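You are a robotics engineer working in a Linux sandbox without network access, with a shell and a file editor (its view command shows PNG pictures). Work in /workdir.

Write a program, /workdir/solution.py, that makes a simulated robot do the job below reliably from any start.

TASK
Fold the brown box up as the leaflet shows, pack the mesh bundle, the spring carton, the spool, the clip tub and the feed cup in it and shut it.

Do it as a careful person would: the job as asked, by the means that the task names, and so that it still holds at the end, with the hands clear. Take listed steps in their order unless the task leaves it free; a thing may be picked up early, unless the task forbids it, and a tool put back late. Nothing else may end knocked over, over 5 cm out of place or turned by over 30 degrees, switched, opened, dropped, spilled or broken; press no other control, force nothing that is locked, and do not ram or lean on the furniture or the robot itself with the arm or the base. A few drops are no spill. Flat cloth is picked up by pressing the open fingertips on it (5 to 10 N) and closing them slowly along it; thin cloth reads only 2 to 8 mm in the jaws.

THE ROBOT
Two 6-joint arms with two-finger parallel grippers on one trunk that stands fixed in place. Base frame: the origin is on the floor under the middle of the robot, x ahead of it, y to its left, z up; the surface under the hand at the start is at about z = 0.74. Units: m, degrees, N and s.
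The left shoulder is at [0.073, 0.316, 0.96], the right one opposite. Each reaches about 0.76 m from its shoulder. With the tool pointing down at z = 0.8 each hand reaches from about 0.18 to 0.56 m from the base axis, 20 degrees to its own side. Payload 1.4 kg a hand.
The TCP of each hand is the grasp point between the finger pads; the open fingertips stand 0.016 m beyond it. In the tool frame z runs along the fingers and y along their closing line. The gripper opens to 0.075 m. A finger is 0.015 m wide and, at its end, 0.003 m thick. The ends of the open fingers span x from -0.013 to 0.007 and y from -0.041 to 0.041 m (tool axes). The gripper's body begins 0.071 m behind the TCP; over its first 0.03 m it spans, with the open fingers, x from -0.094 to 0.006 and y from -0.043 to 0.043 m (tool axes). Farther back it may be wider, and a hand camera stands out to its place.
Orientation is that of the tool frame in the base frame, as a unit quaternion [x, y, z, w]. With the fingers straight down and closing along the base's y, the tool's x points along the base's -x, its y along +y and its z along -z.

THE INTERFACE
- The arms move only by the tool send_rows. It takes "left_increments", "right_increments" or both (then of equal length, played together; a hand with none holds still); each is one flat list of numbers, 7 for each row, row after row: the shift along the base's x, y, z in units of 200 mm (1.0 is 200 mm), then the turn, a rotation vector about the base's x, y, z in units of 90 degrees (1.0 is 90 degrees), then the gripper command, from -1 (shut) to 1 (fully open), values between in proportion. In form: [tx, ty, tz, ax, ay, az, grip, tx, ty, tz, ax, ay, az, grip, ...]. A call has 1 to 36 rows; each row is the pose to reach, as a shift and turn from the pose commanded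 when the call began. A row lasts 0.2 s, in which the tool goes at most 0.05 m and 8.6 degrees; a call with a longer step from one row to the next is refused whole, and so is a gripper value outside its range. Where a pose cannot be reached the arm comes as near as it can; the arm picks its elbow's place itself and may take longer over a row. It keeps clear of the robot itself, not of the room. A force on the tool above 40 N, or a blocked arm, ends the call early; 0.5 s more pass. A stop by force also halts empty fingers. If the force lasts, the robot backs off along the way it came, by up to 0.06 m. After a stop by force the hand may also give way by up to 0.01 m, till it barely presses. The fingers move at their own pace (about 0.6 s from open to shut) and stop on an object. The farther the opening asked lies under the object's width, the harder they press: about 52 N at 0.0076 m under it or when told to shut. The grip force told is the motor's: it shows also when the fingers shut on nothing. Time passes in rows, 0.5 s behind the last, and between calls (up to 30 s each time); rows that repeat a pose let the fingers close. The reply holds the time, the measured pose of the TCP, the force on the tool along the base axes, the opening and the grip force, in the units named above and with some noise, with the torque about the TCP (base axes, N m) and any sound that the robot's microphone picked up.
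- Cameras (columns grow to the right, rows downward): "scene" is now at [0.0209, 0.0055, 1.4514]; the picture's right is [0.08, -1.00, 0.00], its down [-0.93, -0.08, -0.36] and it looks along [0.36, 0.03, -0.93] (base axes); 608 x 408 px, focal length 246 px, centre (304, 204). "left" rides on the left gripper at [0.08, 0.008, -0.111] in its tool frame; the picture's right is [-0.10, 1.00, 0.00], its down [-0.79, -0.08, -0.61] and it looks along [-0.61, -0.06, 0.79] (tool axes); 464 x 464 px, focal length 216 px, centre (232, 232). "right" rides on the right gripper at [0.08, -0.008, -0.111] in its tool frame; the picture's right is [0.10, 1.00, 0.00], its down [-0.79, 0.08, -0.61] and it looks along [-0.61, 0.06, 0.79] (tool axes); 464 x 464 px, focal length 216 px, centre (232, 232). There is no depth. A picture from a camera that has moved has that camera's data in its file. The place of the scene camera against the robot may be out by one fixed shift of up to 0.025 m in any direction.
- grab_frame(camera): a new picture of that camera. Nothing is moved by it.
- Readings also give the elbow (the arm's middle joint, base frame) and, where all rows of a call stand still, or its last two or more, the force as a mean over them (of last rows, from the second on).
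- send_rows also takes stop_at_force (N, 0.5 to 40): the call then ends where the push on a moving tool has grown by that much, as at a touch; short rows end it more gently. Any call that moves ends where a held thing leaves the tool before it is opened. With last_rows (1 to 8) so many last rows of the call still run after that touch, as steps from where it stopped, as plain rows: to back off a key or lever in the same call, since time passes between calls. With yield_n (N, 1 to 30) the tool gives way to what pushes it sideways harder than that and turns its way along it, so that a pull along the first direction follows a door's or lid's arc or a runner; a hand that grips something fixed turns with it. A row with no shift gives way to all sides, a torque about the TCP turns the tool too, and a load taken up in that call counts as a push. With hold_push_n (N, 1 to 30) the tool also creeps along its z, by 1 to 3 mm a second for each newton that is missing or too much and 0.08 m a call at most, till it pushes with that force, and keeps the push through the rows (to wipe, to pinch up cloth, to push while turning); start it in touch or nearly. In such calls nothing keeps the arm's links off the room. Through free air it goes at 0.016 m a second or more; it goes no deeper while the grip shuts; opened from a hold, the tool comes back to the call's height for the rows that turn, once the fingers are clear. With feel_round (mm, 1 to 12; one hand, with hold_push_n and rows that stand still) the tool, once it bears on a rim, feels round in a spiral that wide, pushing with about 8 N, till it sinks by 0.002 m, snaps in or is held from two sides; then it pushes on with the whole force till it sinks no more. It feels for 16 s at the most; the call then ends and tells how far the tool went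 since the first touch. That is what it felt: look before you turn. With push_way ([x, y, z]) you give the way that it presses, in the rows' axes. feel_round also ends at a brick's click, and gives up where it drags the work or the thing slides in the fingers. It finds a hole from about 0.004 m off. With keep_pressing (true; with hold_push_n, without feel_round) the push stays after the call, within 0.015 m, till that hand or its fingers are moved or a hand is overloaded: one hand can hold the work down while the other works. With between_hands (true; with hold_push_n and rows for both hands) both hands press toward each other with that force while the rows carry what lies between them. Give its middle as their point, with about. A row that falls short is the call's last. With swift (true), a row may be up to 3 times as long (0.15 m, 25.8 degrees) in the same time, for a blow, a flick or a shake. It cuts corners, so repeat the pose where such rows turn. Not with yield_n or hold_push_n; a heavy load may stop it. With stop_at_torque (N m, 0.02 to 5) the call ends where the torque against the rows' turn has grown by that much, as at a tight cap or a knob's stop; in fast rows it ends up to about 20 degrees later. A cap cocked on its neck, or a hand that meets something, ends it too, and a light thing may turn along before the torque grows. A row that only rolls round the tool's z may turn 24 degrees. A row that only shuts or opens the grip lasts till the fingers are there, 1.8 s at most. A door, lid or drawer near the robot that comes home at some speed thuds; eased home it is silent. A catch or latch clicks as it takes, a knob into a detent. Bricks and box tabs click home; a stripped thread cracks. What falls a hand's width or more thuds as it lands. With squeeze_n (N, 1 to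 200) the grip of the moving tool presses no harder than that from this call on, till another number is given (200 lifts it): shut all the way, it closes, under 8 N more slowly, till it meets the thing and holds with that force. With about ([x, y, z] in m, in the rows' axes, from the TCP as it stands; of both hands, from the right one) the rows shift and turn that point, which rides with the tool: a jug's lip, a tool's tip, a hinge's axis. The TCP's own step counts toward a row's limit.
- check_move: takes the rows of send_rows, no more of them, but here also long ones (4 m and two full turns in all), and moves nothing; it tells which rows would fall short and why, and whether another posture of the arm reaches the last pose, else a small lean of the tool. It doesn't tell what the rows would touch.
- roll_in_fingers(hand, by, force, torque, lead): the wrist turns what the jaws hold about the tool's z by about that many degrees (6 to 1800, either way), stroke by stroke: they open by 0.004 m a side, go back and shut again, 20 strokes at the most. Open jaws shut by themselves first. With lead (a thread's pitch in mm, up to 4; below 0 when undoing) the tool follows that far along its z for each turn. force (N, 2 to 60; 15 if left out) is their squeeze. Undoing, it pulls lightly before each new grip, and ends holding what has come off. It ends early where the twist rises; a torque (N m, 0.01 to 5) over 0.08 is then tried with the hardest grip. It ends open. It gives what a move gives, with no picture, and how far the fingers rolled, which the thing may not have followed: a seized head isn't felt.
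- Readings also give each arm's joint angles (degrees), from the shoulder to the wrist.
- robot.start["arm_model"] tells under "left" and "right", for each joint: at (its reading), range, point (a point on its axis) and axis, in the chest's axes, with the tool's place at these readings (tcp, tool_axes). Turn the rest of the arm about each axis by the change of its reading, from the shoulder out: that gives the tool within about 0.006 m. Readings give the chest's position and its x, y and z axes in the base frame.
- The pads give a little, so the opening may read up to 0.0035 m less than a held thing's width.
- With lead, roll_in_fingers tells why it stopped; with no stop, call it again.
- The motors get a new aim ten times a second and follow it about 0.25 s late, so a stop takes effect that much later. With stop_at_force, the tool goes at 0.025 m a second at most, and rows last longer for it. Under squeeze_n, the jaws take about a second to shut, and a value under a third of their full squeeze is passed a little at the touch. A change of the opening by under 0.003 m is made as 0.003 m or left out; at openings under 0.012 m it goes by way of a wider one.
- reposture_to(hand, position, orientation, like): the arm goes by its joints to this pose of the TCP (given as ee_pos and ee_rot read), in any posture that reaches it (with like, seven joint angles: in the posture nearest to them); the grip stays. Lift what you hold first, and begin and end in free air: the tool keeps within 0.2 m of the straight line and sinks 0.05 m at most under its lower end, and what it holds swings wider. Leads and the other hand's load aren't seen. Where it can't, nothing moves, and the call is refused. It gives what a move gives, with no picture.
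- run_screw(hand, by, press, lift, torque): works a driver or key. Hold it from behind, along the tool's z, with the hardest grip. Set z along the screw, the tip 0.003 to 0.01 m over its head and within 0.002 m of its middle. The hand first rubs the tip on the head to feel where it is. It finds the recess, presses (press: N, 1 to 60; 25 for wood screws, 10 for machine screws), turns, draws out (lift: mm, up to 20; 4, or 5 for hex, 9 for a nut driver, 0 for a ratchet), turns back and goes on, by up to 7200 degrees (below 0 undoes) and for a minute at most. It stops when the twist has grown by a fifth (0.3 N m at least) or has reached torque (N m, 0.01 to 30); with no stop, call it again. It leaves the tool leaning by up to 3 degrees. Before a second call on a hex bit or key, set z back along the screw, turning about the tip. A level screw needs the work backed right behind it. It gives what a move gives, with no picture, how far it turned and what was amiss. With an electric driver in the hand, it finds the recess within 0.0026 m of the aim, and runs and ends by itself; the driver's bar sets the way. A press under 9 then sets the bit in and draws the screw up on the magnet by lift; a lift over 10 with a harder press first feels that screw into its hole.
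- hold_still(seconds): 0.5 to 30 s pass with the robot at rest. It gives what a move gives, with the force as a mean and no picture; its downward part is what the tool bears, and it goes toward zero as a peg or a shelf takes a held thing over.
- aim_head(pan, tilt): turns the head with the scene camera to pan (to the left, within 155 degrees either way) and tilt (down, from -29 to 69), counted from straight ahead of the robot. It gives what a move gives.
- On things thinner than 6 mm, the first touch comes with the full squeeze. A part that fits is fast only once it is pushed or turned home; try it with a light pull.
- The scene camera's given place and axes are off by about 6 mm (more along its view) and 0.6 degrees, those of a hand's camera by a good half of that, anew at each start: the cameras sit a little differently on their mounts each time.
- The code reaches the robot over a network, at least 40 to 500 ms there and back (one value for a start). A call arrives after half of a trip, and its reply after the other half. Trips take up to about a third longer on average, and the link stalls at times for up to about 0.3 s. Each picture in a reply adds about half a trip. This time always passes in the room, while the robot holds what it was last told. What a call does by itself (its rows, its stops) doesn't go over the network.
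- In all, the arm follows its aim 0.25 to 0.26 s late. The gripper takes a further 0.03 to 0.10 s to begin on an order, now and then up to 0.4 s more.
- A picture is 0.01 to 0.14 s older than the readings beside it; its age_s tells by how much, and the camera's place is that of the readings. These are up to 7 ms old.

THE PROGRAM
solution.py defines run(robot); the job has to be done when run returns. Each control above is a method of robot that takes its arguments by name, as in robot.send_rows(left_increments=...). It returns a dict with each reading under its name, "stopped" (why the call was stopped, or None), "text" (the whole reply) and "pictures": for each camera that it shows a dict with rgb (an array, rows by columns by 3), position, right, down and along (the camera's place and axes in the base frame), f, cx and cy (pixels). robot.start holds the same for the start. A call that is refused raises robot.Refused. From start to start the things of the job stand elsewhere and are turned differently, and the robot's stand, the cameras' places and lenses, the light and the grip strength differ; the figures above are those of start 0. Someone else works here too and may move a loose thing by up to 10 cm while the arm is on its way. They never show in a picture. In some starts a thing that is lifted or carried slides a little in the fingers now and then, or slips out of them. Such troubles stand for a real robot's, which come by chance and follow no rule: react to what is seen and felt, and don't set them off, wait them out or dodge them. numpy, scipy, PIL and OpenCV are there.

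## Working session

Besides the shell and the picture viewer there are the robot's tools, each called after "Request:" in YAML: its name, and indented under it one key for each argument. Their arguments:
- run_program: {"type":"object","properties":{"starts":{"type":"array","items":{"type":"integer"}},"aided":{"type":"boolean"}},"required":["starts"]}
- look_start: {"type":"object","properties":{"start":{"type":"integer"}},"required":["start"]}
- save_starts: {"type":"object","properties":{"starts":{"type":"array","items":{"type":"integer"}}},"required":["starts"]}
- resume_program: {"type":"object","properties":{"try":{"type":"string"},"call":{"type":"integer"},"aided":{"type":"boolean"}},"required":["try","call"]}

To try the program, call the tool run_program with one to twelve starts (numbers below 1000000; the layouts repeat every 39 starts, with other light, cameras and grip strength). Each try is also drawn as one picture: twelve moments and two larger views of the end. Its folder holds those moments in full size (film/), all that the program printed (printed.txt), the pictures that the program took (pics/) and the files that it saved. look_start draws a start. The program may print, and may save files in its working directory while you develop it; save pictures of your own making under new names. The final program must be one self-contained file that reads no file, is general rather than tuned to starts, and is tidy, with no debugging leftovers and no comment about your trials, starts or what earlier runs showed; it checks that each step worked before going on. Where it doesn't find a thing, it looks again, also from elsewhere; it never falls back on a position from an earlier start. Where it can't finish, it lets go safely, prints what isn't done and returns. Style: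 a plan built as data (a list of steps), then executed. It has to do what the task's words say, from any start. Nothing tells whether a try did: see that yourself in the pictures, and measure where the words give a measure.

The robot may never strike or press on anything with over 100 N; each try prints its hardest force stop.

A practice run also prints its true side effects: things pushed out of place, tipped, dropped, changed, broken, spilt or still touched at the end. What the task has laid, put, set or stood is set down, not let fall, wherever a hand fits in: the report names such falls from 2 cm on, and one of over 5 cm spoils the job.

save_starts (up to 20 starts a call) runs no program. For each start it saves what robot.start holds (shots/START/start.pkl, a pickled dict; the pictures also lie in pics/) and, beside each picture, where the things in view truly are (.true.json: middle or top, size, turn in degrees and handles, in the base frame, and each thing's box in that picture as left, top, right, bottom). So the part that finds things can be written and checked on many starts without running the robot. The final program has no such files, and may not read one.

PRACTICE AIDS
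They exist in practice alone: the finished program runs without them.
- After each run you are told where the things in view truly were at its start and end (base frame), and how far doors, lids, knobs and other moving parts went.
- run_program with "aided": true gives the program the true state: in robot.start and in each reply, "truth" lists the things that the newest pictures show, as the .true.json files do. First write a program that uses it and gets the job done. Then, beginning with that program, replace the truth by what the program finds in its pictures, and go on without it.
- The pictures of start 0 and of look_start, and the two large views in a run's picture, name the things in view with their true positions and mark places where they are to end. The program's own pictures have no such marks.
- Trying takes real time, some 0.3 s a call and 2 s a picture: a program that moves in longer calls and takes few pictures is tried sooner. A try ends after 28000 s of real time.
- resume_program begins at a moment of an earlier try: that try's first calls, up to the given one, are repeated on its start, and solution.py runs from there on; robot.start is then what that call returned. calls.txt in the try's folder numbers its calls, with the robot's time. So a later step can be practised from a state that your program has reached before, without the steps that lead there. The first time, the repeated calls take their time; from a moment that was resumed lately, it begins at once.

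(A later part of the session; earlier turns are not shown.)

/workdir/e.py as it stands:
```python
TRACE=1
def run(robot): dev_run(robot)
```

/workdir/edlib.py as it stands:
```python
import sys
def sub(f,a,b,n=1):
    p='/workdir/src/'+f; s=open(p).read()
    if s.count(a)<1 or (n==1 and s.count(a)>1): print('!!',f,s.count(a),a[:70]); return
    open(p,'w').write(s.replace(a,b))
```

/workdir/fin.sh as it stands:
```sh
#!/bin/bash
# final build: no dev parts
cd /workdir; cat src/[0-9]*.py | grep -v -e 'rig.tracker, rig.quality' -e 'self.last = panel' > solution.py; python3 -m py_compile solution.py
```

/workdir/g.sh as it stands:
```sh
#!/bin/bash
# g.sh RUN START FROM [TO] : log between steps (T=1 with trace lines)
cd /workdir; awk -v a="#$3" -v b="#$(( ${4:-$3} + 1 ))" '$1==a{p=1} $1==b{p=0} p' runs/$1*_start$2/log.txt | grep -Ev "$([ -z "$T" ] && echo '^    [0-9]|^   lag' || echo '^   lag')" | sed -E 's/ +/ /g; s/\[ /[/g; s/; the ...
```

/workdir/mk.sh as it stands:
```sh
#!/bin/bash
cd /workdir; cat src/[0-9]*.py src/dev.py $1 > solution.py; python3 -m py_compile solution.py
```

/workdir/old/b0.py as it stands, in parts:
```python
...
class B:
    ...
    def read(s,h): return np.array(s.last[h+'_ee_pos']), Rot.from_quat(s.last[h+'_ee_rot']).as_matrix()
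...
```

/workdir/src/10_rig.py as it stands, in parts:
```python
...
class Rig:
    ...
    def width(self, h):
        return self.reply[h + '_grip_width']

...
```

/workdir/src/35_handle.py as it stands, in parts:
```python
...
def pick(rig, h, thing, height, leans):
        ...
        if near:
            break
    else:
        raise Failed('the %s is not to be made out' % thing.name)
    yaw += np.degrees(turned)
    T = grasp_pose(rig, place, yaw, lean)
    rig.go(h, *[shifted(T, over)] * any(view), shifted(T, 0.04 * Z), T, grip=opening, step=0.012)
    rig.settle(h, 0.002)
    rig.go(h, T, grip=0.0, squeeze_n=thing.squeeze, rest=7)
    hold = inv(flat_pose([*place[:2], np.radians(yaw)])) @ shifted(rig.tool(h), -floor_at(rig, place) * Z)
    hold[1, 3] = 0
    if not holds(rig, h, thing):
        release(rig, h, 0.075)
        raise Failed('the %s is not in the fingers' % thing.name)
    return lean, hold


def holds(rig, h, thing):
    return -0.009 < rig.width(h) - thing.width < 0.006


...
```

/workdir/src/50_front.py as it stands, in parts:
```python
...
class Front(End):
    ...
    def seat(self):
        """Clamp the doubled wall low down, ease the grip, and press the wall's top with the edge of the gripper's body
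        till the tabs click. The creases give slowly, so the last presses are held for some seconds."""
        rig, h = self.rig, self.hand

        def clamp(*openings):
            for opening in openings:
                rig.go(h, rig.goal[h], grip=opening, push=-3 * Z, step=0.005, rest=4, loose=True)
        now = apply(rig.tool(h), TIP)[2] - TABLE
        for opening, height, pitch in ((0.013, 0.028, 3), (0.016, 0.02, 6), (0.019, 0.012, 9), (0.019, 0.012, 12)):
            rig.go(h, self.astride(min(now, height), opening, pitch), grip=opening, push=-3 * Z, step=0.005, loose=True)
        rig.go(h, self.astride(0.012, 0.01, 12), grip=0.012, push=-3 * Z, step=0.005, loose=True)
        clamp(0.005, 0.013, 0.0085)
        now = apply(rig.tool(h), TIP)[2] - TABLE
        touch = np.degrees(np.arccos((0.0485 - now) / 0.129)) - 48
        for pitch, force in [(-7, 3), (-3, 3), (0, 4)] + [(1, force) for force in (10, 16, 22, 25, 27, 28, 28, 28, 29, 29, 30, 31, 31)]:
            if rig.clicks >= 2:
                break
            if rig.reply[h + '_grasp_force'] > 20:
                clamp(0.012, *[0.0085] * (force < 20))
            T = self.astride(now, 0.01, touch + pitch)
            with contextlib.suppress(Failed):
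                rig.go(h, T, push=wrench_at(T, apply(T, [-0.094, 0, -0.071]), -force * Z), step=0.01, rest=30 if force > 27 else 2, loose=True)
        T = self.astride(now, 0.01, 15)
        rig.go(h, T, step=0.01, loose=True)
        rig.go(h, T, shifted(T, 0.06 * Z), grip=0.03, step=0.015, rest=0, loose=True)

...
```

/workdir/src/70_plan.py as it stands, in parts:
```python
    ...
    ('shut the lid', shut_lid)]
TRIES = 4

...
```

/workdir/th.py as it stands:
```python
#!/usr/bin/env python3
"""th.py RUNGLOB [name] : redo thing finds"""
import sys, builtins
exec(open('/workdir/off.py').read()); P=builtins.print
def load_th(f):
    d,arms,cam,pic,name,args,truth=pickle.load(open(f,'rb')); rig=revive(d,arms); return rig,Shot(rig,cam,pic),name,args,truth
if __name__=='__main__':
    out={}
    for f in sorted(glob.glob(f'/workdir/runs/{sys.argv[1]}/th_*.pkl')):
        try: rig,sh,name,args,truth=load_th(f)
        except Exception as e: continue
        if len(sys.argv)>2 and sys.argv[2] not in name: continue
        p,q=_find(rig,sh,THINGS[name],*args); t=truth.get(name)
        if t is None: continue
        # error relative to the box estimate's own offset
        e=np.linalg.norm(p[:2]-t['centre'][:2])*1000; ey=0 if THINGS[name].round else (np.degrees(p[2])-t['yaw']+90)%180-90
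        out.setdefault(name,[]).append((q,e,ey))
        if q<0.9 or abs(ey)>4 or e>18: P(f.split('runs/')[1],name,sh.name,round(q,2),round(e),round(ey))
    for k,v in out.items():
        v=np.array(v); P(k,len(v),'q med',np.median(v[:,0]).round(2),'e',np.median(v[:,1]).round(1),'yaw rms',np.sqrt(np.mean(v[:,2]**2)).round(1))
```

```bash
cd /workdir; T=1 ./g.sh 129 9 19 | cut -c1-130 | awk 'NR<=3 || NR>24'; T=1 ./g.sh 129 3 11 | head -24
```

```text
#19 the inner wall over and lock its tabs @437 t860
 438 H21 l [51.1 -163.7 18.8] [50.8 -113.7 74.5] g 74.9 0 -48 F [3 1 1]
 439 H22 l [51.9 -122.4 7 ] [51.6 -72.3 62.6] g 74.9 0 -48 F [-1 -1 -1]
 461 H22 l [50.1 -87.1 36.7] [50 -56 53.5] g 35.3 4 -28 F [-3 -3 3] RFE=90 IW=94 FW=90 LS=78
 462 H22 l [50.2 -87.3 37.2] [50.2 -55.5 50.8] g 34.6 0 -23 F [-1 -2 5] RFE=94
 463 H22 l [49.8 -87.5 34.2] [49.8 -58.1 43.2] g 30.8 1 -17 F [0 -2 7] RFE=91 WT=7 IW=108 LS=81
 464 H22 l [50 -87.3 34.5] [50 -59 40.2] g 28.9 5 -11 F [1 -3 9] WT=10 IW=110
 ! 465 ['row 2 (left hand): LEFT', [1, 4]] 
 466 H1 r [41.6 42.8 -3.4] [-32.9 42.2 -4.3] g 74.5 0 1 F [0 2 23] IW=118 RS=83 LS=83
 467 H23 l [49.6 -87.4 35.6] [49.6 -63.2 37.3] g 24.3 4 -4 F [4 -1 11] IW=120
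 468 H24 l [49.8 -87.5 33.3] [49.9 -63.3 34.7] g 24.3 3 -3 F [3 -1 16] WT=12
 ! 469 ['row 1 (left hand): LEFT', [2, 3]] 
 ! 470 ['row 1 (left hand): LEFT', [0, 1]] 
 471 H0 l [45.9 -87.3 23.7] [45.9 -64.1 24.8] g 23.2 2 -2 F [1 0 1] IW=125 WT=26 RS=86 LS=86 LFE=90
 472 H0 r [40.4 41.4 -1.8] [-34.1 40.8 -2.2] g 74.5 0 0 F [1 1 22]
 473 H22 l [45.1 -88.4 18.8] [45.1 -64.8 19.8] g 23.6 3 -2 F [3 0 10]
 474 H22 l [45.2 -87.9 18.2] [45.3 -66.2 19 ] g 21.7 8 -2 F [1 1 7] WT=30
 ! 475 ['row 2 (left hand): LEFT', [1, 5]] 
 476 H1 r [41.3 42.4 -3.1] [-33.2 41.9 -3.8] g 74.5 0 1 F [1 3 24] IW=123 WT=39
 477 H24 l [46 -88.7 16.9] [46.1 -70.2 17.6] g 18.6 1 -2 F [1 3 5]
 ! 478 ['row 1 (left hand): LEFT', [0, 4]] 
 479 H0 r [41.6 42.3 -3.1] [-32.9 41.6 -3.9] g 74.5 0 1 F [0 0 23] WT=46
 ! 480 ['row 6 (left hand): LEFT', [0, 4]] 
 481 H0 r [41.3 42.3 -3.1] [-33.2 41.8 -4 ] g 74.5 0 1 F [3 2 24]
 482 H24 l [47.8 -90.8 14.5] [48 -71.8 15.2] g 19.0 1 -2 F [0 4 4] WT=42
 483 H24 l [47.6 -88.4 14.6] [47.7 -78.1 14.9] g 10.3 8 -1 F [0 1 1] WT=56
 484 H24 l [47.6 -88 14.5] [47.7 -79.3 14.7] g 8.7 25 -1 F [0 1 0] WT=58
 485 H25 l [47.8 -87.9 14.4] [47.8 -79.5 14.6] g 8.4 43 -1 F [0 2 2]
 486 H24 l [47.8 -88.1 14.1] [47.8 -76.7 14.1] g 11.4 3 0 F [3 -2 3] IW=121 WT=54
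 487 H25 l [48.3 -89.2 12.1] [48.4 -73.2 12 ] g 16.0 1 0 F [4 0 3] IW=119 WT=50
 488 H24 l [48.3 -89 10.6] [48.3 -69.6 10.5] g 19.4 1 0 F [3 0 3] IW=117 WT=49
 489 H24 l [48.8 -88.7 9.3] [48.9 -69.3 9.1] g 19.4 1 1 F [4 0 3]
 490 H24 l [48.4 -88.3 9 ] [48.4 -76.9 9 ] g 11.4 4 0 F [-1 1 3] IW=121 WT=55
 491 H24 l [48.6 -87.6 9.1] [48.6 -78.9 9 ] g 8.7 30 0 F [3 0 1] WT=58
 492 H25 l [49 -88.5 9 ] [49 -75.2 9.1] g 13.3 3 0 F [2 0 2] WT=52
 ! 493 ['row 5 (left hand): LEFT', [0, 5]] 
 494 H1 r [41.3 42.3 -3.5] [-33.2 41.9 -4.3] g 74.5 0 1 F [1 1 23] WT=58
 495 H23 l [49.3 -87.2 9 ] [49.3 -78.8 9 ] g 8.4 47 0 F [2 0 2]
 496 H24 l [48.7 -87.9 9 ] [48.8 -76.9 9.1] g 11.0 5 0 F [1 0 3] WT=55
 ! 497 ['row 5 (left hand): LEFT', [1, 4]] 
 498 H1 r [41 41.4 -3 ] [-33.5 40.9 -3.8] g 74.5 0 1 F [2 3 24] WT=58
 499 H23 l [48.9 -87.1 9 ] [48.9 -78.7 9.1] g 8.4 48 0 F [1 0 3]
 500 H23 l [49.2 -87.7 9.2] [49.2 -79.3 9.2] g 8.4 48 0 F [5 -1 4]
 501 H24 l [48.7 -88.2 9.1] [48.6 -77.2 9.2] g 11.0 5 -1 F [4 0 3] WT=55
 ! 502 ['row 5 (left hand): LEFT', [0, 3]] 
 503 H0 r [40.7 41.6 -2.9] [-33.8 41.2 -3.6] g 74.5 0 1 F [0 0 22] WT=58
 504 H23 l [49 -87.3 9.1] [49 -78.9 9.2] g 8.4 47 -1 F [3 0 5]
 505 B416,105,170.7 H22 l [47.3 -88.7 9.3] [47.4 -80.3 9.4] g 8.4 47 0 F [11 -2 5]
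 506 H22 l [46.8 -89.7 11.1] [46.9 -79.1 11.1] g 10.6 4 0 F [6 0 5] WT=56
 507 H23 l [46.6 -89.6 11 ] [46.6 -80.9 11.1] g 8.7 19 0 F [-1 0 4] WT=59
 508 B420,107,168.8 H21 l [41 -92.6 11 ] [41.3 -83.9 11 ] g 8.7 19 0 F [13 -2 7]
 509 B422,108,168.0 H21 l [38 -94.2 11.1] [38.4 -85.5 11 ] g 8.7 19 0 F [13 -4 12] IW=118 WT=61 RS=88 LS=88
 510 H21 l [37.6 -94.3 9.1] [38.1 -85.7 9.1] g 8.7 20 0 F [8 -1 19] IW=115 WT=65
 511 H22 l [37.9 -94.8 12.5] [38.3 -82.6 12.5] g 12.2 2 0 F [8 -1 8] IW=109 WT=67
 512 H21 l [40.3 -95 8.3] [40.7 -82.5 8.2] g 12.5 3 0 F [-1 0 23] IW=106 WT=70
 513 H20 l [40.4 -95 7.3] [40.8 -82.5 7.2] g 12.5 4 0 F [-1 -1 25]
 514 H21 l [40.6 -95.3 6.7] [40.9 -82.9 6.7] g 12.5 3 0 F [-4 1 27]
 515 H21 l [42 -95.2 4.5] [42.3 -82.7 4.5] g 12.5 4 0 F [1 0 28] WT=70
 516 H21 l [42.1 -95.2 4.3] [42.4 -82.7 4.3] g 12.5 3 0 F [2 0 28]
 517 H21 l [42 -95.2 4.3] [42.4 -82.7 4.3] g 12.5 4 0 F [1 -1 28]
 518 H20 l [42.4 -95 3.9] [42.8 -82.5 3.9] g 12.5 3 0 F [0 -1 28]
 519 H22 l [42.5 -95 3.8] [42.9 -82.5 3.8] g 12.5 3 0 F [0 0 28]
 520 H20 l [42.7 -94.9 3.5] [43 -82.4 3.5] g 12.5 4 0 F [-4 0 28]
 521 H20 l [43.4 -95 2.4] [43.7 -82.5 2.5] g 12.5 3 0 F [-1 -2 29]
 522 H22 l [43.3 -94.9 2.6] [43.6 -82.4 2.6] g 12.5 3 0 F [-1 0 30]
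 523 H22 l [38.9 -95 9.6] [38.9 -82.5 9.5] g 12.5 4 0 F [-6 -1 1] IW=113 WT=63
 524 H21 l [48.9 -102 66.9] [48.7 -72.4 66.5] g 29.6 0 1 F [1 0 -1] RFE=86 IW=72 WT=39 FW=52 RS=80 LS=81
 525 H21 l [49.3 -102.1 67.4] [49.2 -72.5 67 ] g 29.6 0 1 F [0 0 -2]
 527 H20 l [49.7 -124.5 81.2] [49.3 -49.6 80.2] g 74.9 0 1 F [-1 0 -1]
 529 l 145 0.82 (404 121 171) e[-18 14 2.8] FW=30/52 WT=28/39 RS=87/80 RFE=90/86 RBE=0/-6 LS=89/81
 530 B420,106,168.2 r [37.9 85.7 70.2] [-36.8 81 69.6] g 74.9 0 0 F [-3 -3 -2] LFE=80
 PRINT the inner wall over and lock its tabs: the tabs have not caught
 531 l [208 -251.4 315.6] [196.5 -177.4 315.5] g 74.9 0 0 F [-1 0 1]
 532 r [38 86.2 77.8] [-36.8 81.6 77.2] g 74.9 0 0 F [2 1 -2]
 534 r [93.3 469.5 314.9] [82.1 543.6 315.1] g 74.9 0 0 F [-2 -1 3]
 535 s 411 0.98 (410 128 171) e[-10 22 3.0] WT=32/39 IW=76/72 RFE=96/86 RBE=0/-6 LFE=94/80
 536 r [39.6 40 11 ] [-35.3 39.7 10.8] g 74.9 0 0 F [0 0 1]
 537 r [42.3 45.6 -2.9] [-32.2 45.2 -3.7] g 74.5 0 1 F [0 1 21]
 538 H22 l [49.4 -120.5 82.4] [49.3 -45.6 82.2] g 74.9 0 0 F [5 0 0]
 540 l 189 0.86 (398 121 171) e[-22 15 3.0] FW=33/52 WT=28/39 RS=93/80 RFE=91/86 RBE=0/-6 LS=89/81
 541 H23 l [52 -160.2 28.7] [52 -110.1 84.4] g 74.9 0 -48 F [0 0 1]
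 542 H22 l [53 -120.2 15.2] [52.2 -69.9 70.7] g 74.9 0 -48 F [-3 -2 -2]
 543 H22 l [52.7 -116.4 18.3] [52 -66.6 74.3] g 74.9 0 -48 F [-2 -1 -1]
 544 H22 l [49.4 -113.5 23.4] [50 -65.3 80.7] g 74.9 0 -50 F [5 3 2]
 545 H22 l [48.2 -114.4 24.8] [49 -68 83.6] g 74.9 0 -52 F [2 2 0]
 546 H24 l [48.1 -112.4 25.4] [49 -67.9 85.7] g 74.9 0 -54 F [5 2 1] FW=55
 547 H22 l [48 -109.2 27.6] [48.9 -66.9 89.4] g 74.9 1 -56 F [-1 -1 -1] IW=70 FW=62
 548 H24 l [48.2 -103.9 29.4] [48.6 -64.5 93.1] g 74.9 0 -58 F [3 2 0] RFE=92 IW=68 WT=37 FW=74
 549 H22 l [48.4 -100.4 29.6] [49 -63.1 94.6] g 74.9 1 -60 F [-1 -3 1] RFE=97 IW=66 FW=81
 550 H22 l [49.1 -98.1 29.8] [49.4 -61.6 95.3] g 74.9 1 -61 F [-3 -7 1] RFE=102 WT=35 FW=86
 551 H22 l [49.6 -96.4 29.5] [50 -60.3 95.1] g 74.9 1 -61 F [-1 -7 0] RFE=106 WT=33 FW=91 RS=82
 552 H22 l [49.4 -94.9 31.2] [50 -61.9 91.1] g 68.4 1 -61 F [0 -7 2]
 553 H22 l [50.5 -93.6 28.8] [50.8 -63.8 82.7] g 61.6 2 -61 F [2 -7 1] RFE=96
 554 H23 l [50.1 -92.5 29 ] [50.4 -66.6 76.4] g 54.0 2 -61 F [2 -7 2]
 555 H23 l [50.3 -91.9 30.9] [50.3 -69.4 72.3] g 47.1 2 -61 F [2 -7 2]
 556 B419,105,168.8 H23 l [49.7 -92.5 30.9] [49.3 -67.5 70.8] g 47.1 3 -58 F [-3 -13 -1]
 557 H23 l [50.2 -91.5 31.2] [49.8 -64.5 67 ] g 44.8 2 -53 F [-3 -13 -1]
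 558 H23 l [50.3 -91.3 31.4] [50 -61.5 64.8] g 44.8 3 -48 F [-3 -13 -1]
 559 H24 l [50.2 -90.9 31.5] [49.8 -59.8 60.7] g 42.6 4 -43 F [-3 -13 -1]
 560 H24 l [50.5 -90.4 31.4] [50.3 -58.7 56.3] g 40.3 4 -38 F [-2 -12 0]
 561 H23 l [50.3 -90 31.4] [50 -57.9 52.5] g 38.4 5 -33 F [-2 -13 1]
 562 H23 l [49.9 -89.7 31.8] [49.6 -57.6 49 ] g 36.5 7 -28 F [-3 -13 0] WT=28 IW=79
 563 H24 l [49.4 -89.5 32.7] [49.1 -58.3 45.8] g 33.8 8 -23 F [-3 -11 0] RFE=93 IW=86
 ! 564 ['row 2 (left hand): LEFT', [2, 3]] 
 565 B419,103,169.0 H1 r [32.8 39 -3.2] [-41.7 37.8 -3.8] g 74.5 0 0 F [1 4 24] RFE=89 WT=34 IW=90 FW=88
 566 H25 l [49 -88.8 33.6] [48.4 -59.3 42.4] g 30.8 6 -17 F [-4 -13 2] RFE=94 WT=35 IW=85 FW=91
 567 H25 l [49.5 -88.4 33 ] [49.2 -59.7 38.6] g 29.3 8 -11 F [1 -12 2] IW=91 LS=83
 ! 568 ['row 2 (left hand): LEFT', [3, 3]] 
 569 H2 r [32.3 38.9 -2.5] [-42.2 37.6 -3.4] g 74.5 0 1 F [2 5 25] RFE=89 WT=42 IW=98 FW=88 RS=85 LS=85
 570 H25 l [48.6 -89.5 33.3] [48.3 -64.8 34.9] g 24.7 6 -4 F [3 -12 1] RFE=93 IW=95 FW=91
 571 H25 l [49.2 -88.8 32.5] [49 -64.1 33.9] g 24.7 6 -3 F [4 -12 6]
 ! 572 ['row 1 (left hand): LEFT', [1, 3]] 
 573 H2 r [32 38.6 -2.9] [-42.5 37.3 -3.6] g 74.5 0 1 F [0 3 25] RFE=90 WT=46 IW=100 FW=88
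 574 H25 l [48.3 -89.9 31.6] [48 -67.6 32.5] g 22.4 5 -2 F [1 -10 10] RFE=92 IW=98 FW=91
 ! 575 ['row 2 (left hand): LEFT', [1, 4]] 
 576 B419,106,169.3 H1 r [31.9 37.7 -2.7] [-43 36.3 -3.5] g 74.9 0 1 F [0 5 25] RFE=90 WT=48 IW=103 FW=89
 577 H24 l [48.6 -92 26.7] [48.4 -71.1 27.2] g 20.9 8 -1 F [1 -10 14] RFE=92
 578 H25 l [48.6 -90.7 23.7] [48.4 -71.7 24.2] g 19.0 8 -2 F [0 -10 14] IW=107 WT=51 RS=86 LS=86
 ! 579 ['row 1 (left hand): LEFT', [1, 4]] 
 580 B419,108,169.2 H1 r [31.7 37.1 -3.9] [-42.8 35.9 -4.6] g 74.5 0 0 F [0 2 23] RFE=90 IW=111 WT=58
 581 H24 l [48.9 -93.9 13.7] [48.7 -78.7 14 ] g 15.2 6 -1 F [0 -10 10] WT=57
 ! 582 ['row 3 (left hand): LEFT', [0, 3]] 
 583 r [31.1 35.7 -3.3] [-43.4 34.7 -3.8] g 74.5 0 0 F [0 3 22] IW=119 WT=59
 584 H23 l [49.7 -97 14.7] [49.7 -87.5 14.7] g 9.5 4 0 F [0 -3 2]
 585 H23 l [49.9 -96.4 14.5] [49.9 -88 14.5] g 8.4 30 0 F [1 -3 1]
 586 H23 l [49.9 -96.4 14.5] [49.9 -88 14.5] g 8.4 43 0 F [1 -3 2]
 587 H23 l [49.6 -98.2 14.5] [49.5 -86.8 14.2] g 11.4 4 2 F [1 -4 3] IW=118
 588 H23 l [50.7 -98.2 14.3] [50.7 -83.8 13.7] g 14.4 3 2 F [4 -4 2] IW=115 WT=57
 589 H23 l [50.6 -99 13.4] [50.5 -80 12.7] g 19.0 2 2 F [5 -4 4] IW=111 WT=56
 590 H25 l [51.3 -98.6 12.9] [51.3 -79.6 12.2] g 19.0 3 2 F [4 -4 4]
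 ! 591 ['row 2 (left hand): LEFT', [1, 3]] 
 592 H2 r [31.6 34.9 -3.2] [-42.9 33.9 -4 ] g 74.5 0 1 F [1 2 22] IW=118 WT=60
 593 H23 l [51.2 -98.4 12.9] [51.2 -87.4 12.6] g 11.0 2 2 F [0 -2 4]
 594 H24 l [51.1 -97.3 12.9] [51.1 -88.6 12.6] g 8.7 39 2 F [-1 -3 3]
 595 H24 l [50.7 -97.9 12.9] [50.7 -85 12.6] g 12.9 2 1 F [0 -3 4] IW=114
 596 H24 l [50.8 -96.9 12.8] [50.8 -87.8 12.5] g 9.1 16 1 F [1 -4 4] IW=118 WT=61
 ! 597 ['row 4 (left hand): LEFT', [1, 3]] 
 598 H0 r [31.4 35.2 -3.1] [-43.1 34.3 -3.9] g 74.5 0 1 F [0 2 22]
 599 H23 l [52.3 -97.4 14.2] [52.2 -88.7 14.1] g 8.7 16 1 F [-1 -2 4]
 600 B421,110,168.1 H23 l [49.1 -99.8 15 ] [49.2 -87.3 14.8] g 12.5 6 1 F [8 -4 6] IW=113 WT=63
 601 H23 l [49.5 -99.8 19.4] [49.7 -90.7 19.2] g 9.1 9 1 F [10 -5 9] WT=67 RS=88 LS=88
 602 H23 l [49.8 -100.1 19.8] [50 -91 19.6] g 9.1 9 1 F [10 -4 14] IW=109 WT=71
 603 H23 l [49.6 -100.3 18.7] [49.8 -90.8 18.5] g 9.5 9 1 F [0 -3 20] IW=105 WT=75
 604 H22 l [49.7 -100.3 16.7] [50 -90.8 16.5] g 9.5 10 1 F [3 -3 24] IW=103 WT=78
 ! 605 ['heard: click, click'] | None
 605 H22 l [50.6 -100.4 15.4] [50.8 -90.9 15.2] g 9.5 10 1 F [-3 -1 25] IW=101 WT=79
 606 H24 l [53.2 -101.1 13.7] [53.2 -92 13.4] g 9.1 9 2 F [-4 -3 0]
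 607 H23 l [49.6 -103.6 71 ] [49.5 -73.2 70.6] g 30.4 0 1 F [1 0 -2] WT=76 IW=103
 608 H23 l [49.6 -103.2 71.1] [49.5 -72.8 70.7] g 30.4 0 1 F [0 0 -2]
 610 H22 l [50.4 -125.3 81.5] [50 -50.4 80.4] g 74.9 0 1 F [0 0 -2]
 612 l 132 0.87 (410 131 170) e[-12 21 2.4] FW=84/90 WT=81/76 RBE=0/-6
 613 r [40 94.3 70.8] [-34.9 93.4 70.5] g 74.9 0 0 F [1 0 -1] LFE=90
#11 fold the far side up @172 t360
 173 l [-140 0.9 71 ] [-65 1 71.3] g 75.0 0 0 F [5 -3 0]
 174 l 134 0.93 (382 86 178) e[15 3 -0.1]
 175 l [-144.6 -1.2 7.4] [-84.6 -1 10.5] g 60.1 0 -3 F [-1 1 1]
 176 l [-143.8 -1.6 4.9] [-83.8 -1.5 8.2] g 60.1 0 -3 F [1 -1 0]
 177 l [-144.4 -0.3 4.8] [-84.4 -0.4 8 ] g 60.1 0 -3 F [-1 0 -1]
 178 l [-144.3 -0.3 5 ] [-84.3 -0.5 8.1] g 60.1 0 -3 F [2 -2 -2]
 ! 179 ['row 7 (left hand): 40 N ', [3, 1]] 
 179 l [-141.8 -1.7 -3.1] [-81.8 -1.7 0.4] g 60.1 0 -3 F [-3 3 1]
 PRINT fold the far side up: row 7 (left hand): the force on the tool passed its limit at 40 N (the readings are from after the stop)
 180 l [-143.9 -3.5 -3.6] [-69.2 -3.3 2.3] g 75.0 0 -5 F [-2 2 2]
 181 l [-147.4 -1.3 51.2] [-72.5 -1.1 56.3] g 75.0 0 -4 F [1 0 0]
 182 l [-147.3 -1.2 76.2] [-72.5 -1 81.5] g 75.0 0 -4 F [6 -3 -2]
 184 l [151.1 -311.4 316.7] [147.8 -236.5 316.2] g 75.0 0 0 F [-2 0 2]
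 185 s 337 0.99 (380 83 178) e[13 1 0.0]
 186 l [-138 1.3 73.2] [-63 1.5 73.1] g 75.0 0 0 F [6 -2 0]
 187 l 135 0.94 (381 85 178) e[14 3 -0.1] LS=-3/0
 188 l [-143.9 -0.9 6 ] [-83.9 -0.9 9.1] g 60.1 0 -3 F [3 -1 2]
 189 l [-143.9 -0.8 4.8] [-83.9 -0.8 8.1] g 60.1 0 -3 F [4 -1 1]
 190 l [-143.9 -0.3 4 ] [-83.9 -0.2 7.4] g 60.1 0 -3 F [3 -1 0]
 191 l [-144.1 -0.2 4.1] [-84.1 -0.3 7.4] g 60.1 0 -3 F [3 -1 0]
 192 l [-141.1 -1.9 -5.5] [-81.7 -1.9 -1.6] g 59.5 0 -4 F [3 -1 18]
 193 l [-142.1 -2.2 1.7] [-82.1 -2.2 5.5] g 60.1 0 -4 F [-1 2 -1]
 194 l [-147 0.2 8.9] [-87 0 11.9] g 60.1 0 -3 F [6 -3 1]
```

```bash
cd /workdir; for d in runs/129_start* runs/124_start*; do s=${d##*start}; r=$(basename $d | cut -c1-3); echo -n "$r $s: "; T=1 W=200 ./g.sh $r $s 19 | awk '/click/{getline n; print p; print "        " n; exit} {p=$0}' | sed -E 's/H[0-9]+ //; s/B[-0-9.,]+ //' | tr '\n' ' ' | cut -c1-200; echo; done
```

```text
129 0:  488 l [52.6 -88.5 15 ] [52.7 -79.4 15 ] g 9.1 9 0 F [1 0 23] IW=109 WT=72          489 l [53.7 -88.9 13.4] [53.8 -79.5 13.4] g 9.4 9 0 F [3 0 27] IW=100 WT=81 

129 11:  550 l [53.6 -89.5 12.7] [53.7 -80.1 12.7] g 9.4 6 0 F [2 1 23] IW=107 WT=74          551 l [54.2 -89.5 11.5] [54.2 -80.1 11.4] g 9.4 7 0 F [2 0 26] IW=100 WT=80 

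129 12:  448 l [52.4 -89.1 12.9] [52.5 -79.8 12.9] g 9.3 7 0 F [2 1 23] IW=107 WT=73          449 l [53.1 -89.2 12.1] [53.2 -79.9 12 ] g 9.3 7 0 F [2 1 26] IW=100 WT=81 RS=89 LS=89 

129 15:  455 l [44 -93 13.3] [44.3 -83.8 13.2] g 9.2 19 1 F [9 -1 26] IW=104 WT=77 RS=88 LS=88          456 l [44.8 -92.9 12.3] [45.1 -83.9 12.2] g 9.0 19 1 F [6 -2 27] IW=101 WT=80 

129 16:  523 l [50.6 -90.2 17.5] [50.7 -81.1 17.4] g 9.1 8 1 F [2 0 24] IW=111 WT=69 RS=88 LS=88          524 l [51.8 -90.8 16.2] [51.9 -81.4 16.1] g 9.4 9 0 F [1 0 27] IW=100 WT=80 

129 17:  540 l [51.2 -89.2 17.1] [51.3 -80 17.1] g 9.2 7 0 F [5 0 21] IW=110 WT=70          541 l [52.2 -89.3 15.5] [52.4 -79.9 15.5] g 9.4 8 0 F [1 1 25] IW=100 WT=80 RS=89 LS=89 

129 2:  567 l [46.4 -96.6 8.1] [46.9 -87.4 8 ] g 9.2 17 1 F [2 -2 26] IW=101 WT=80          568 l [47.5 -96.6 7.1] [47.9 -87.7 6.9] g 8.9 17 1 F [3 -2 29] 

129 22:  488 l [44.5 -94.7 6.5] [44.9 -85.8 6.3] g 8.9 21 1 F [9 -1 28] IW=109 WT=72 RS=88 LS=88          489 l [41.5 -94.3 11.9] [41.8 -82.1 11.8] g 12.2 1 1 F [1 -1 6] IW=96 WT=83 

129 3:  515 l [51.2 -88.7 19.2] [51.3 -79.7 19.1] g 9.0 4 0 F [3 -1 18] IW=115 WT=65          516 l [52.2 -89.5 17.6] [52.3 -79.9 17.6] g 9.6 6 0 F [2 -1 25] IW=100 WT=81 

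129 5:  445 l [48.6 -90.9 15 ] [48.7 -81.5 14.9] g 9.4 8 1 F [3 0 24] IW=105 WT=75          446 l [50.1 -91.6 13.4] [50.2 -82.2 13.3] g 9.4 8 1 F [5 0 28] IW=100 WT=81 LS=89 

129 8: 
129 9:  604 l [49.7 -100.3 16.7] [50 -90.8 16.5] g 9.5 10 1 F [3 -3 24] IW=103 WT=78          605 l [50.6 -100.4 15.4] [50.8 -90.9 15.2] g 9.5 10 1 F [-3 -1 25] IW=101 WT=79 

124 1:  507 l [39.9 -95.8 9.8] [40.3 -86.8 9.8] g 9.0 20 0 F [6 -2 24] IW=103 WT=77          508 l [41.2 -96.2 7.6] [41.6 -87.2 7.5] g 9.0 20 1 F [9 -2 27] IW=100 WT=80 

124 10:  467 l [51.6 -89 21.5] [51.7 -80 21.4] g 9.0 7 0 F [5 0 20] IW=113 WT=67          468 l [52.4 -89.6 20.3] [52.5 -80.1 20.3] g 9.5 8 0 F [1 0 24] WT=80 IW=100 RS=89 LS=89 

124 14:  491 l [53 -89.4 22 ] [53 -80.1 21.9] g 9.3 7 0 F [1 1 24] WT=75 IW=105          492 l [53.5 -89.7 21 ] [53.6 -80.4 20.9] g 9.3 7 0 F [4 0 27] WT=80 IW=100 

124 18:  576 l [48.4 -88 15.2] [48.4 -78.9 15.1] g 9.1 8 1 F [5 0 18] IW=111 WT=69 RS=88 LS=88          577 l [48.2 -88.2 14.2] [48.3 -78.8 14.2] g 9.4 9 0 F [3 0 24] IW=100 WT=80 

124 19:  517 r [-47.2 -84.6 8.3] [-46.9 -93.8 8.5] g 9.2 17 -1 F [-6 -1 28] IW=101 WT=79          518 r [-47.4 -84.6 8.1] [-47.1 -93.8 8.2] g 9.2 17 -1 F [-5 -1 28] 

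124 20:  564 l [49.9 -90 14.2] [50 -80.9 14.2] g 9.1 9 0 F [2 0 24] IW=104 WT=76          565 l [51 -90.3 13.1] [51.1 -81 13.1] g 9.3 9 0 F [2 1 27] IW=100 WT=80 

124 31: 
124 4:  474 r [-49.1 -81.7 11.6] [-49 -90.9 11.7] g 9.2 8 -1 F [-1 0 26] IW=106 WT=74          475 r [-49.8 -81.9 9.9] [-49.7 -91.1 10 ] g 9.2 8 -1 F [-2 0 29] IW=99 WT=81 RS=89 

124 6:  467 r [-47.5 -83.4 14 ] [-47.2 -92.4 14.1] g 9.0 18 -1 F [-4 0 27] IW=102 WT=78          468 r [-48.9 -83.7 12.4] [-48.6 -92.7 12.5] g 9.0 18 -1 F [-4 -1 28] WT=80 

124 7:  505 r [-48.4 -82.8 10.9] [-48.1 -91.6 11 ] g 8.8 20 -1 F [-2 0 28] WT=79          506 r [-48.4 -82.3 10.9] [-48.1 -91.5 11 ] g 9.2 20 -1 F [-3 0 28] IW=101 WT=80 
```

```bash
cd /workdir; python3 - <<'E'
exec(open('/workdir/edlib.py').read())
sub('50_front.py', """            if rig.reply[h + '_grasp_force'] > 20:
                clamp(0.012, *[0.0085] * (force < 20))
""", """            for opening in (0.0085, 0.009):
                if rig.reply[h + '_grasp_force'] > 28:
                    clamp(0.013, opening)
""")
sub('70_plan.py', "TRIES = 4", "TRIES = 6")
E
./mk.sh e.py; T=1 ./g.sh 129 2 27 | head -32 | cut -c1-120; T=1 ./g.sh 129 17 8 | head -14 | cut -c1-120
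```

```text
#27 pack the spring carton @871 t1726
 872 r [-57 352.6 71.9] [-54.1 427.4 72 ] g 74.9 0 0 F [0 0 1]
 873 r spring q1.23 [410 -392] e[24 6] 1
 874 r [-57 357.1 7 ] [-54.5 419 7 ] g 62.0 0 0 F [0 1 1]
 875 r [-56 369.6 5.3] [-54.6 405.2 5.4] g 35.6 14 0 F [0 1 2]
 ! 876 ['row 4 (right hand): LEFT', [1, 2]] 
 877 r [-39.7 40.1 66 ] g 0.0 0 -1 F [0 0 2]
 878 r [-39.4 2.6 64.6] [-39.1 77.2 65.3] g 74.6 0 -1 F [0 0 1]
 879 r [-40.6 1.8 151.9] [-40.4 76.4 152.7] g 74.6 0 -1 F [0 1 -1]
 881 r [106.9 317 316 ] [110 391.5 316.5] g 74.6 0 0 F [-2 0 2]
 882 s spring q1.10 [412 -391] e[25 6] -2
 PRINT pack the spring carton: the spring carton slipped out
 883 s 461 0.9 (337 -6 182) e[16 8 1.5] BW=25/28 L=1/-1 RLW=83/87 LLW=89/85
 884 r [-60.9 350.4 72.1] [-53.9 424.7 72.2] g 74.6 0 0 F [-1 1 2]
 885 r spring q1.24 [411 -392] e[24 5] 1
 886 r [-57.2 357.2 6.9] [-54.7 419.6 7 ] g 62.4 0 0 F [1 0 2]
 887 r [-55.3 370.4 4.5] [-54 406 4.5] g 35.6 14 0 F [2 -1 1]
 ! 888 ['row 4 (right hand): LEFT', [0, 0]] 
 889 r [-38.4 39.5 63.7] g 0.0 0 0 F [-1 1 1]
 890 r [-38.3 1.9 63.5] [-38.6 76.8 63.9] g 74.9 0 0 F [0 -1 2]
 891 r [-39.3 1.2 149.3] [-39.7 76.1 149.8] g 74.9 0 0 F [3 3 -3]
 893 r [108.5 317.6 315.8] [111.3 392.4 316.3] g 74.9 0 0 F [-2 -1 2]
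 894 s spring q1.11 [416 -392] e[25 8] -4
 PRINT pack the spring carton: the spring carton slipped out
 895 s 459 0.9 (337 -6 182) e[16 8 1.5] BW=25/28 L=1/-1 RLW=83/87 LLW=89/85
 896 r [-66.3 351.5 69.6] [-55.4 425.6 69.7] g 74.9 0 0 F [-2 2 1]
 897 r spring q1.22 [415 -394] e[24 6] 2
 898 r [-61.4 359.9 6.4] [-58.8 421.8 6.5] g 62.0 0 0 F [0 1 1]
 899 r [-59.3 372.6 4.4] [-58.1 408.2 4.5] g 35.6 14 0 F [1 0 2]
 900 r [-40.4 22.2 62.6] [-40.5 57.8 62.9] g 35.6 14 0 F [-1 0 1]
 901 r 101 0.92 (338 -8 182) e[16 6 1.3]
 902 r [-38.2 21 54 ] [-38.5 56.6 54.3] g 35.6 15 0 F [0 -1 1]
#8 get the feed cup out of the way @65 t143
 66 l [190.4 -171 315.4] [182.1 -96.5 315.2] g 75.0 0 0 F [-2 1 2]
 68 r [-113.4 313.3 71.6] [-140.9 382.6 71.7] g 74.6 0 0 F [9 4 -1]
 69 r feed c q2.14 [493 -154] e[-1 -1]
 70 r [-107 320.8 7.8] [-132 383.8 8.2] g 67.7 0 0 F [-1 -1 3]
 71 r [-107 320.8 7.2] [-131.9 383.8 7.6] g 67.7 0 0 F [2 0 3]
 72 r [-107.4 320.6 7.5] [-132.3 383.6 7.8] g 67.7 0 0 F [5 1 4]
 73 r [-109.6 321.3 7.5] [-134.2 384.4 7.5] g 67.7 0 0 F [3 0 3]
 74 r [-116.4 335 6.7] [-130.1 370 6.7] g 37.6 0 0 F [1 1 1]
 75 r [18.1 575 64.1] g 0.0 19 0 F [-4 0 -1]
 76 r [22.4 537.9 64.4] [14 612.5 63.8] g 75.0 0 0 F [-1 -1 0]
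 77 r [109 553.3 316.1] [100.4 627.8 316.6] g 75.0 0 0 F [-1 -1 -2]
 78 s feed c q1.21 [550 -174] e[4 3]
 PRINT get the feed cup out of the way: the feed cup slipped out
```

```bash
cd /workdir; python3 - <<'E'
exec(open('/workdir/edlib.py').read())
sub('35_handle.py', "squeeze_n=thing.squeeze, rest=7)", "squeeze_n=thing.squeeze, rest=11)")
sub('35_handle.py', "    return -0.009 < rig.width(h) - thing.width < 0.006", "    return -0.009 < rig.width(h) - thing.width < 0.006 and rig.reply[h + '_grasp_force'] > 3")
E
./mk.sh e.py; cat runs/129*/log.txt | grep -A6 -E '^  [0-9]+ [lr] (spring|mesh|spool|clip|feed)' | grep -oE 'g (3[3-9]|4[0-9]|5[0-5])\.[0-9] [0-9]+' | awk '{k=int($2/3)*3" "$3; c[k]++} END{for(k in c) print k, c[k]}' | sort -n | tr '\n' ';'
```

```text
33 11 1;33 12 5;33 13 2;33 14 16;33 15 9;33 16 17;33 17 13;36 0 1;36 15 1;39 1 1;39 10 3;39 11 4;39 12 7;39 13 11;39 14 16;39 15 14;39 8 2;45 10 4;45 11 3;45 12 15;45 13 9;45 14 8;45 15 3;45 16 2;45 9 1;48 11 3;48 13 4;48 14 19;48 15 17;48 16 12;48 17 6;48 18 4;51 12 7;51 13 25;51 14 22;51 15 11;51 16 5;51 9 2;
```

Request:
run_program:
  starts: [8,23,24,25,26,27,28,29,30,32,33,34]
  aided: true

```text
start 8: the program ran to its end; ended at 1843 s after 932 calls; force stops 1, the hardest at 40 N; side effects: none; picture: runs/130_start8/film.png
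truly, at the start (base frame, m): brown box middle [0.378, 0.003, 0.742], turned 159.0 degrees; mesh bundle middle [0.244, 0.248, 0.75], turned -26.0 degrees; brown box inside top [0.378, 0.001, 0.743], turned 159.0 degrees; spring carton middle [0.222, -0.375, 0.753], turned -138.0 degrees; spool middle [0.315, 0.365, 0.752], turned 48.0 degrees; clip tub middle [0.412, 0.221, 0.754], turned 55.0 degrees; feed cup middle [0.368, -0.49, 0.755], turned -31.0 degrees; brown box lid middle [0.303, -0.194, 0.741], turned to 0.0 degrees (shut 90.0, open 0.0); brown box left lid wing middle [0.398, -0.234, 0.742], turned to 0.0 degrees (shut 90.0, open 0.0); brown box back wall middle [0.339, -0.098, 0.742], turned to -0.0 degrees (shut 90.0, open 0.0); brown box left back ear middle [0.445, -0.138, 0.742], turned to 0.0 degrees (shut 90.0, open 0.0); brown box lid flap middle [0.267, -0.286, 0.742], turned to 0.0 degrees (shut 90.0, open 0.0); brown box right lid wing middle [0.205, -0.16, 0.741], turned to 0.0 degrees (shut 90.0, open 0.0); brown box right back ear middle [0.234, -0.057, 0.742], turned to 0.0 degrees (shut 90.0, open 0.0); brown box right front ear middle [0.312, 0.146, 0.741], turned to 0.0 degrees (shut 90.0, open 0.0); brown box right side middle [0.273, 0.043, 0.742], turned to 0.0 degrees (shut 90.0, open 0.0)
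truly, at the end (base frame, m): brown box middle [0.345, -0.025, 0.741], turned 179.0 degrees; mesh bundle middle [0.304, -0.066, 0.753], turned -1.0 degrees; brown box inside top [0.345, -0.027, 0.743], turned 179.0 degrees; spring carton middle [0.387, -0.067, 0.756], turned 178.0 degrees; spool middle [0.288, 0.009, 0.755], turned 32.0 degrees; clip tub middle [0.396, 0.008, 0.757], turned 85.0 degrees; feed cup middle [0.348, 0.005, 0.758], turned -1.0 degrees; brown box right back ear middle [0.276, -0.106, 0.763], turned to 92.6 degrees (shut 90.0, open 0.0); brown box back wall middle [0.343, -0.112, 0.763], turned to 89.2 degrees (shut 90.0, open 0.0); brown box wall top middle [0.346, 0.058, 0.785], turned to 77.0 degrees (shut 90.0, open 0.0); brown box left back ear middle [0.411, -0.109, 0.763], turned to 92.5 degrees (shut 90.0, open 0.0); brown box right front ear middle [0.282, 0.059, 0.763], turned to 89.6 degrees (shut 90.0, open 0.0); brown box front wall middle [0.346, 0.061, 0.763], turned to 89.5 degrees (shut 90.0, open 0.0); brown box inner wall middle [0.346, 0.054, 0.765], turned to 101.8 degrees (shut 90.0, open 0.0)
truly, parts that move: brown box lid turns from 90 (shut) to 0 (open) degrees: 0 at the start, -1.5 to 93.4 on the way, 93.1 at the end; brown box left lid wing turns from 90 (shut) to 0 (open) degrees: 0 at the start, 0 to 166.2 on the way, 87.5 at the end; brown box back wall turns from 90 (shut) to 0 (open) degrees: -0 at the start, -0.4 to 89.2 on the way, 89.2 at the end; brown box left back ear turns from 90 (shut) to 0 (open) degrees: 0 at the start, -14.2 to 172 on the way, 92.5 at the end; brown box lid flap turns from 90 (shut) to 0 (open) degrees: 0 at the start, 0 to 126.6 on the way, 87 at the end; brown box right lid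 wing turns from 90 (shut) to 0 (open) degrees: 0 at the start, 0 to 166.1 on the way, 89.7 at the end; brown box right back ear turns from 90 (shut) to 0 (open) degrees: 0 at the start, -27.9 to 172 on the way, 92.6 at the end; brown box right front ear turns from 90 (shut) to 0 (open) degrees: 0 at the start, -27.9 to 157.8 on the way, 89.6 at the end

start 23: the program ran to its end; ended at 1996 s after 1047 calls; force stops 4, the hardest at 40 N; side effects: none; picture: runs/130_start23/film.png
truly, at the start (base frame, m): brown box middle [0.519, 0.169, 0.741], turned -177.0 degrees; mesh bundle middle [0.486, 0.501, 0.75], turned -88.0 degrees; brown box inside top [0.519, 0.167, 0.743], turned -177.0 degrees; spring carton middle [0.403, -0.191, 0.753], turned -159.0 degrees; spool middle [0.618, 0.391, 0.752], turned 23.0 degrees; clip tub middle [0.344, 0.263, 0.754], turned 84.0 degrees; feed cup middle [0.493, -0.365, 0.755], turned 34.0 degrees; brown box right front ear middle [0.401, 0.274, 0.741], turned to -0.0 degrees (shut 90.0, open 0.0); brown box right lid wing middle [0.426, -0.05, 0.741], turned to 0.0 degrees (shut 90.0, open 0.0); brown box right side middle [0.406, 0.164, 0.741], turned to 0.0 degrees (shut 90.0, open 0.0); brown box right back ear middle [0.411, 0.056, 0.741], turned to 0.0 degrees (shut 90.0, open 0.0); brown box wall top middle [0.513, 0.302, 0.741], turned to -0.0 degrees (shut 90.0, open 0.0); brown box inner wall middle [0.512, 0.327, 0.741], turned to 0.0 degrees (shut 90.0, open 0.0); brown box front wall middle [0.514, 0.277, 0.741], turned to -0.0 degrees (shut 90.0, open 0.0); brown box lid middle [0.529, -0.042, 0.741], turned to 0.0 degrees (shut 90.0, open 0.0); brown box lid flap middle [0.533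, -0.14, 0.741], turned to 0.0 degrees (shut 90.0, open 0.0)
truly, at the end (base frame, m): brown box middle [0.387, 0.026, 0.741], turned -177.0 degrees; mesh bundle middle [0.347, -0.011, 0.753], turned -177.0 degrees; brown box inside top [0.387, 0.025, 0.743], turned -177.0 degrees; spring carton middle [0.427, -0.011, 0.756], turned -177.0 degrees; spool middle [0.328, 0.06, 0.755], turned -24.0 degrees; clip tub middle [0.434, 0.064, 0.757], turned 70.0 degrees; feed cup middle [0.382, 0.059, 0.758], turned 53.0 degrees; brown box wall top middle [0.383, 0.11, 0.785], turned to 77.3 degrees (shut 90.0, open 0.0); brown box right front ear middle [0.319, 0.107, 0.763], turned to 89.6 degrees (shut 90.0, open 0.0); brown box front wall middle [0.383, 0.113, 0.763], turned to 89.5 degrees (shut 90.0, open 0.0); brown box inner wall middle [0.383, 0.106, 0.765], turned to 101.6 degrees (shut 90.0, open 0.0); brown box lid flap middle [0.383, 0.101, 0.761], turned to 84.6 degrees (shut 90.0, open 0.0); brown box right back ear middle [0.324, -0.06, 0.763], turned to 89.8 degrees (shut 90.0, open 0.0)
truly, parts that move: brown box right front ear turns from 90 (shut) to 0 (open) degrees: -0 at the start, -27.8 to 154.3 on the way, 89.6 at the end; brown box right lid wing turns from 90 (shut) to 0 (open) degrees: 0 at the start, 0 to 165.8 on the way, 87.5 at the end; brown box right side turns from 90 (shut) to 0 (open) degrees: 0 at the start, 0 to 146.4 on the way, 89.6 at the end; brown box right back ear turns from 90 (shut) to 0 (open) degrees: 0 at the start, -27.8 to 172 on the way, 89.8 at the end; brown box wall top turns from 90 (shut) to 0 (open) degrees: -0 at the start, -1.1 to 80.3 on the way, 77.3 at the end; brown box inner wall turns from 90 (shut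) to 0 (open) degrees: 0 at the start, 0 to 130.5 on the way, 101.6 at the end; brown box front wall turns from 90 (shut) to 0 (open) degrees: -0 at the start, -0.5 to 91.5 on the way, 89.5 at the end; brown box lid turns from 90 (shut) to 0 (open) degrees: 0 at the start, -1.3 to 95 on the way, 95 at the end

start 24: the program ran to its end; ended at 2047 s after 1028 calls; force stops 1, the hardest at 40 N; side effects: none; picture: runs/130_start24/film.png
truly, at the start (base frame, m): brown box middle [0.37, 0.059, 0.741], turned 173.0 degrees; mesh bundle middle [0.256, 0.28, 0.75], turned 119.0 degrees; brown box inside top [0.37, 0.057, 0.743], turned 173.0 degrees; spring carton middle [0.273, -0.363, 0.753], turned -35.0 degrees; spool middle [0.362, 0.318, 0.752], turned -100.0 degrees; clip tub middle [0.488, 0.346, 0.754], turned -151.0 degrees; feed cup middle [0.231, -0.479, 0.755], turned -66.0 degrees; brown box wall top middle [0.387, 0.191, 0.741], turned to -0.0 degrees (shut 90.0, open 0.0); brown box front wall middle [0.384, 0.166, 0.741], turned to -0.0 degrees (shut 90.0, open 0.0); brown box inner wall middle [0.39, 0.215, 0.741], turned to 0.0 degrees (shut 90.0, open 0.0); brown box right front ear middle [0.272, 0.183, 0.741], turned to -0.0 degrees (shut 90.0, open 0.0); brown box lid middle [0.343, -0.151, 0.741], turned to 0.0 degrees (shut 90.0, open 0.0); brown box back wall middle [0.356, -0.048, 0.741], turned to -0.0 degrees (shut 90.0, open 0.0); brown box right lid wing middle [0.24, -0.14, 0.741], turned to 0.0 degrees (shut 90.0, open 0.0); brown box right side middle [0.258, 0.073, 0.741], turned to 0.0 degrees (shut 90.0, open 0.0); brown box right back ear middle [0.244, -0.034, 0.741], turned to 0.0 degrees (shut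 90.0, open 0.0)
truly, at the end (base frame, m): brown box middle [0.328, -0.015, 0.741], turned 177.0 degrees; mesh bundle middle [0.288, -0.052, 0.753], turned 178.0 degrees; brown box inside top [0.328, -0.017, 0.743], turned 177.0 degrees; spring carton middle [0.369, -0.057, 0.756], turned -4.0 degrees; spool middle [0.274, 0.02, 0.755], turned -118.0 degrees; clip tub middle [0.385, 0.016, 0.757], turned -155.0 degrees; feed cup middle [0.33, 0.016, 0.758], turned -8.0 degrees; brown box right back ear middle [0.257, -0.095, 0.763], turned to 90.6 degrees (shut 90.0, open 0.0); brown box back wall middle [0.324, -0.102, 0.763], turned to 87.8 degrees (shut 90.0, open 0.0); brown box wall top middle [0.333, 0.068, 0.785], turned to 76.7 degrees (shut 90.0, open 0.0); brown box right front ear middle [0.268, 0.071, 0.763], turned to 89.6 degrees (shut 90.0, open 0.0); brown box front wall middle [0.333, 0.072, 0.763], turned to 89.5 degrees (shut 90.0, open 0.0); brown box left back ear middle [0.391, -0.101, 0.763], turned to 90.6 degrees (shut 90.0, open 0.0); brown box inner wall middle [0.332, 0.065, 0.765], turned to 102.1 degrees (shut 90.0, open 0.0); brown box lid flap middle [0.332, 0.06, 0.761], turned to 85.3 degrees (shut 90.0, open 0.0)
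truly, parts that move: brown box wall top turns from 90 (shut) to 0 (open) degrees: -0 at the start, -1.1 to 79.5 on the way, 76.7 at the end; brown box front wall turns from 90 (shut) to 0 (open) degrees: -0 at the start, -0.6 to 90.7 on the way, 89.5 at the end; brown box inner wall turns from 90 (shut) to 0 (open) degrees: 0 at the start, 0 to 130.1 on the way, 102.1 at the end; brown box right front ear turns from 90 (shut) to 0 (open) degrees: -0 at the start, -27.9 to 154.4 on the way, 89.6 at the end; brown box lid turns from 90 (shut) to 0 (open) degrees: 0 at the start, -1.5 to 94.6 on the way, 94.5 at the end; brown box back wall turns from 90 (shut) to 0 (open) degrees: -0 at the start, -0.2 to 88.3 on the way, 87.8 at the end; brown box right lid wing turns from 90 (shut) to 0 (open) degrees: 0 at the start, 0 to 165.8 on the way, 87.5 at the end; brown box right side turns from 90 (shut) to 0 (open) degrees: 0 at the start, 0 to 146.7 on the way, 89.5 at the end

start 25: the program ran to its end; ended at 1705 s after 912 calls; force stops 3, the hardest at 40 N; side effects: none; picture: runs/130_start25/film.png
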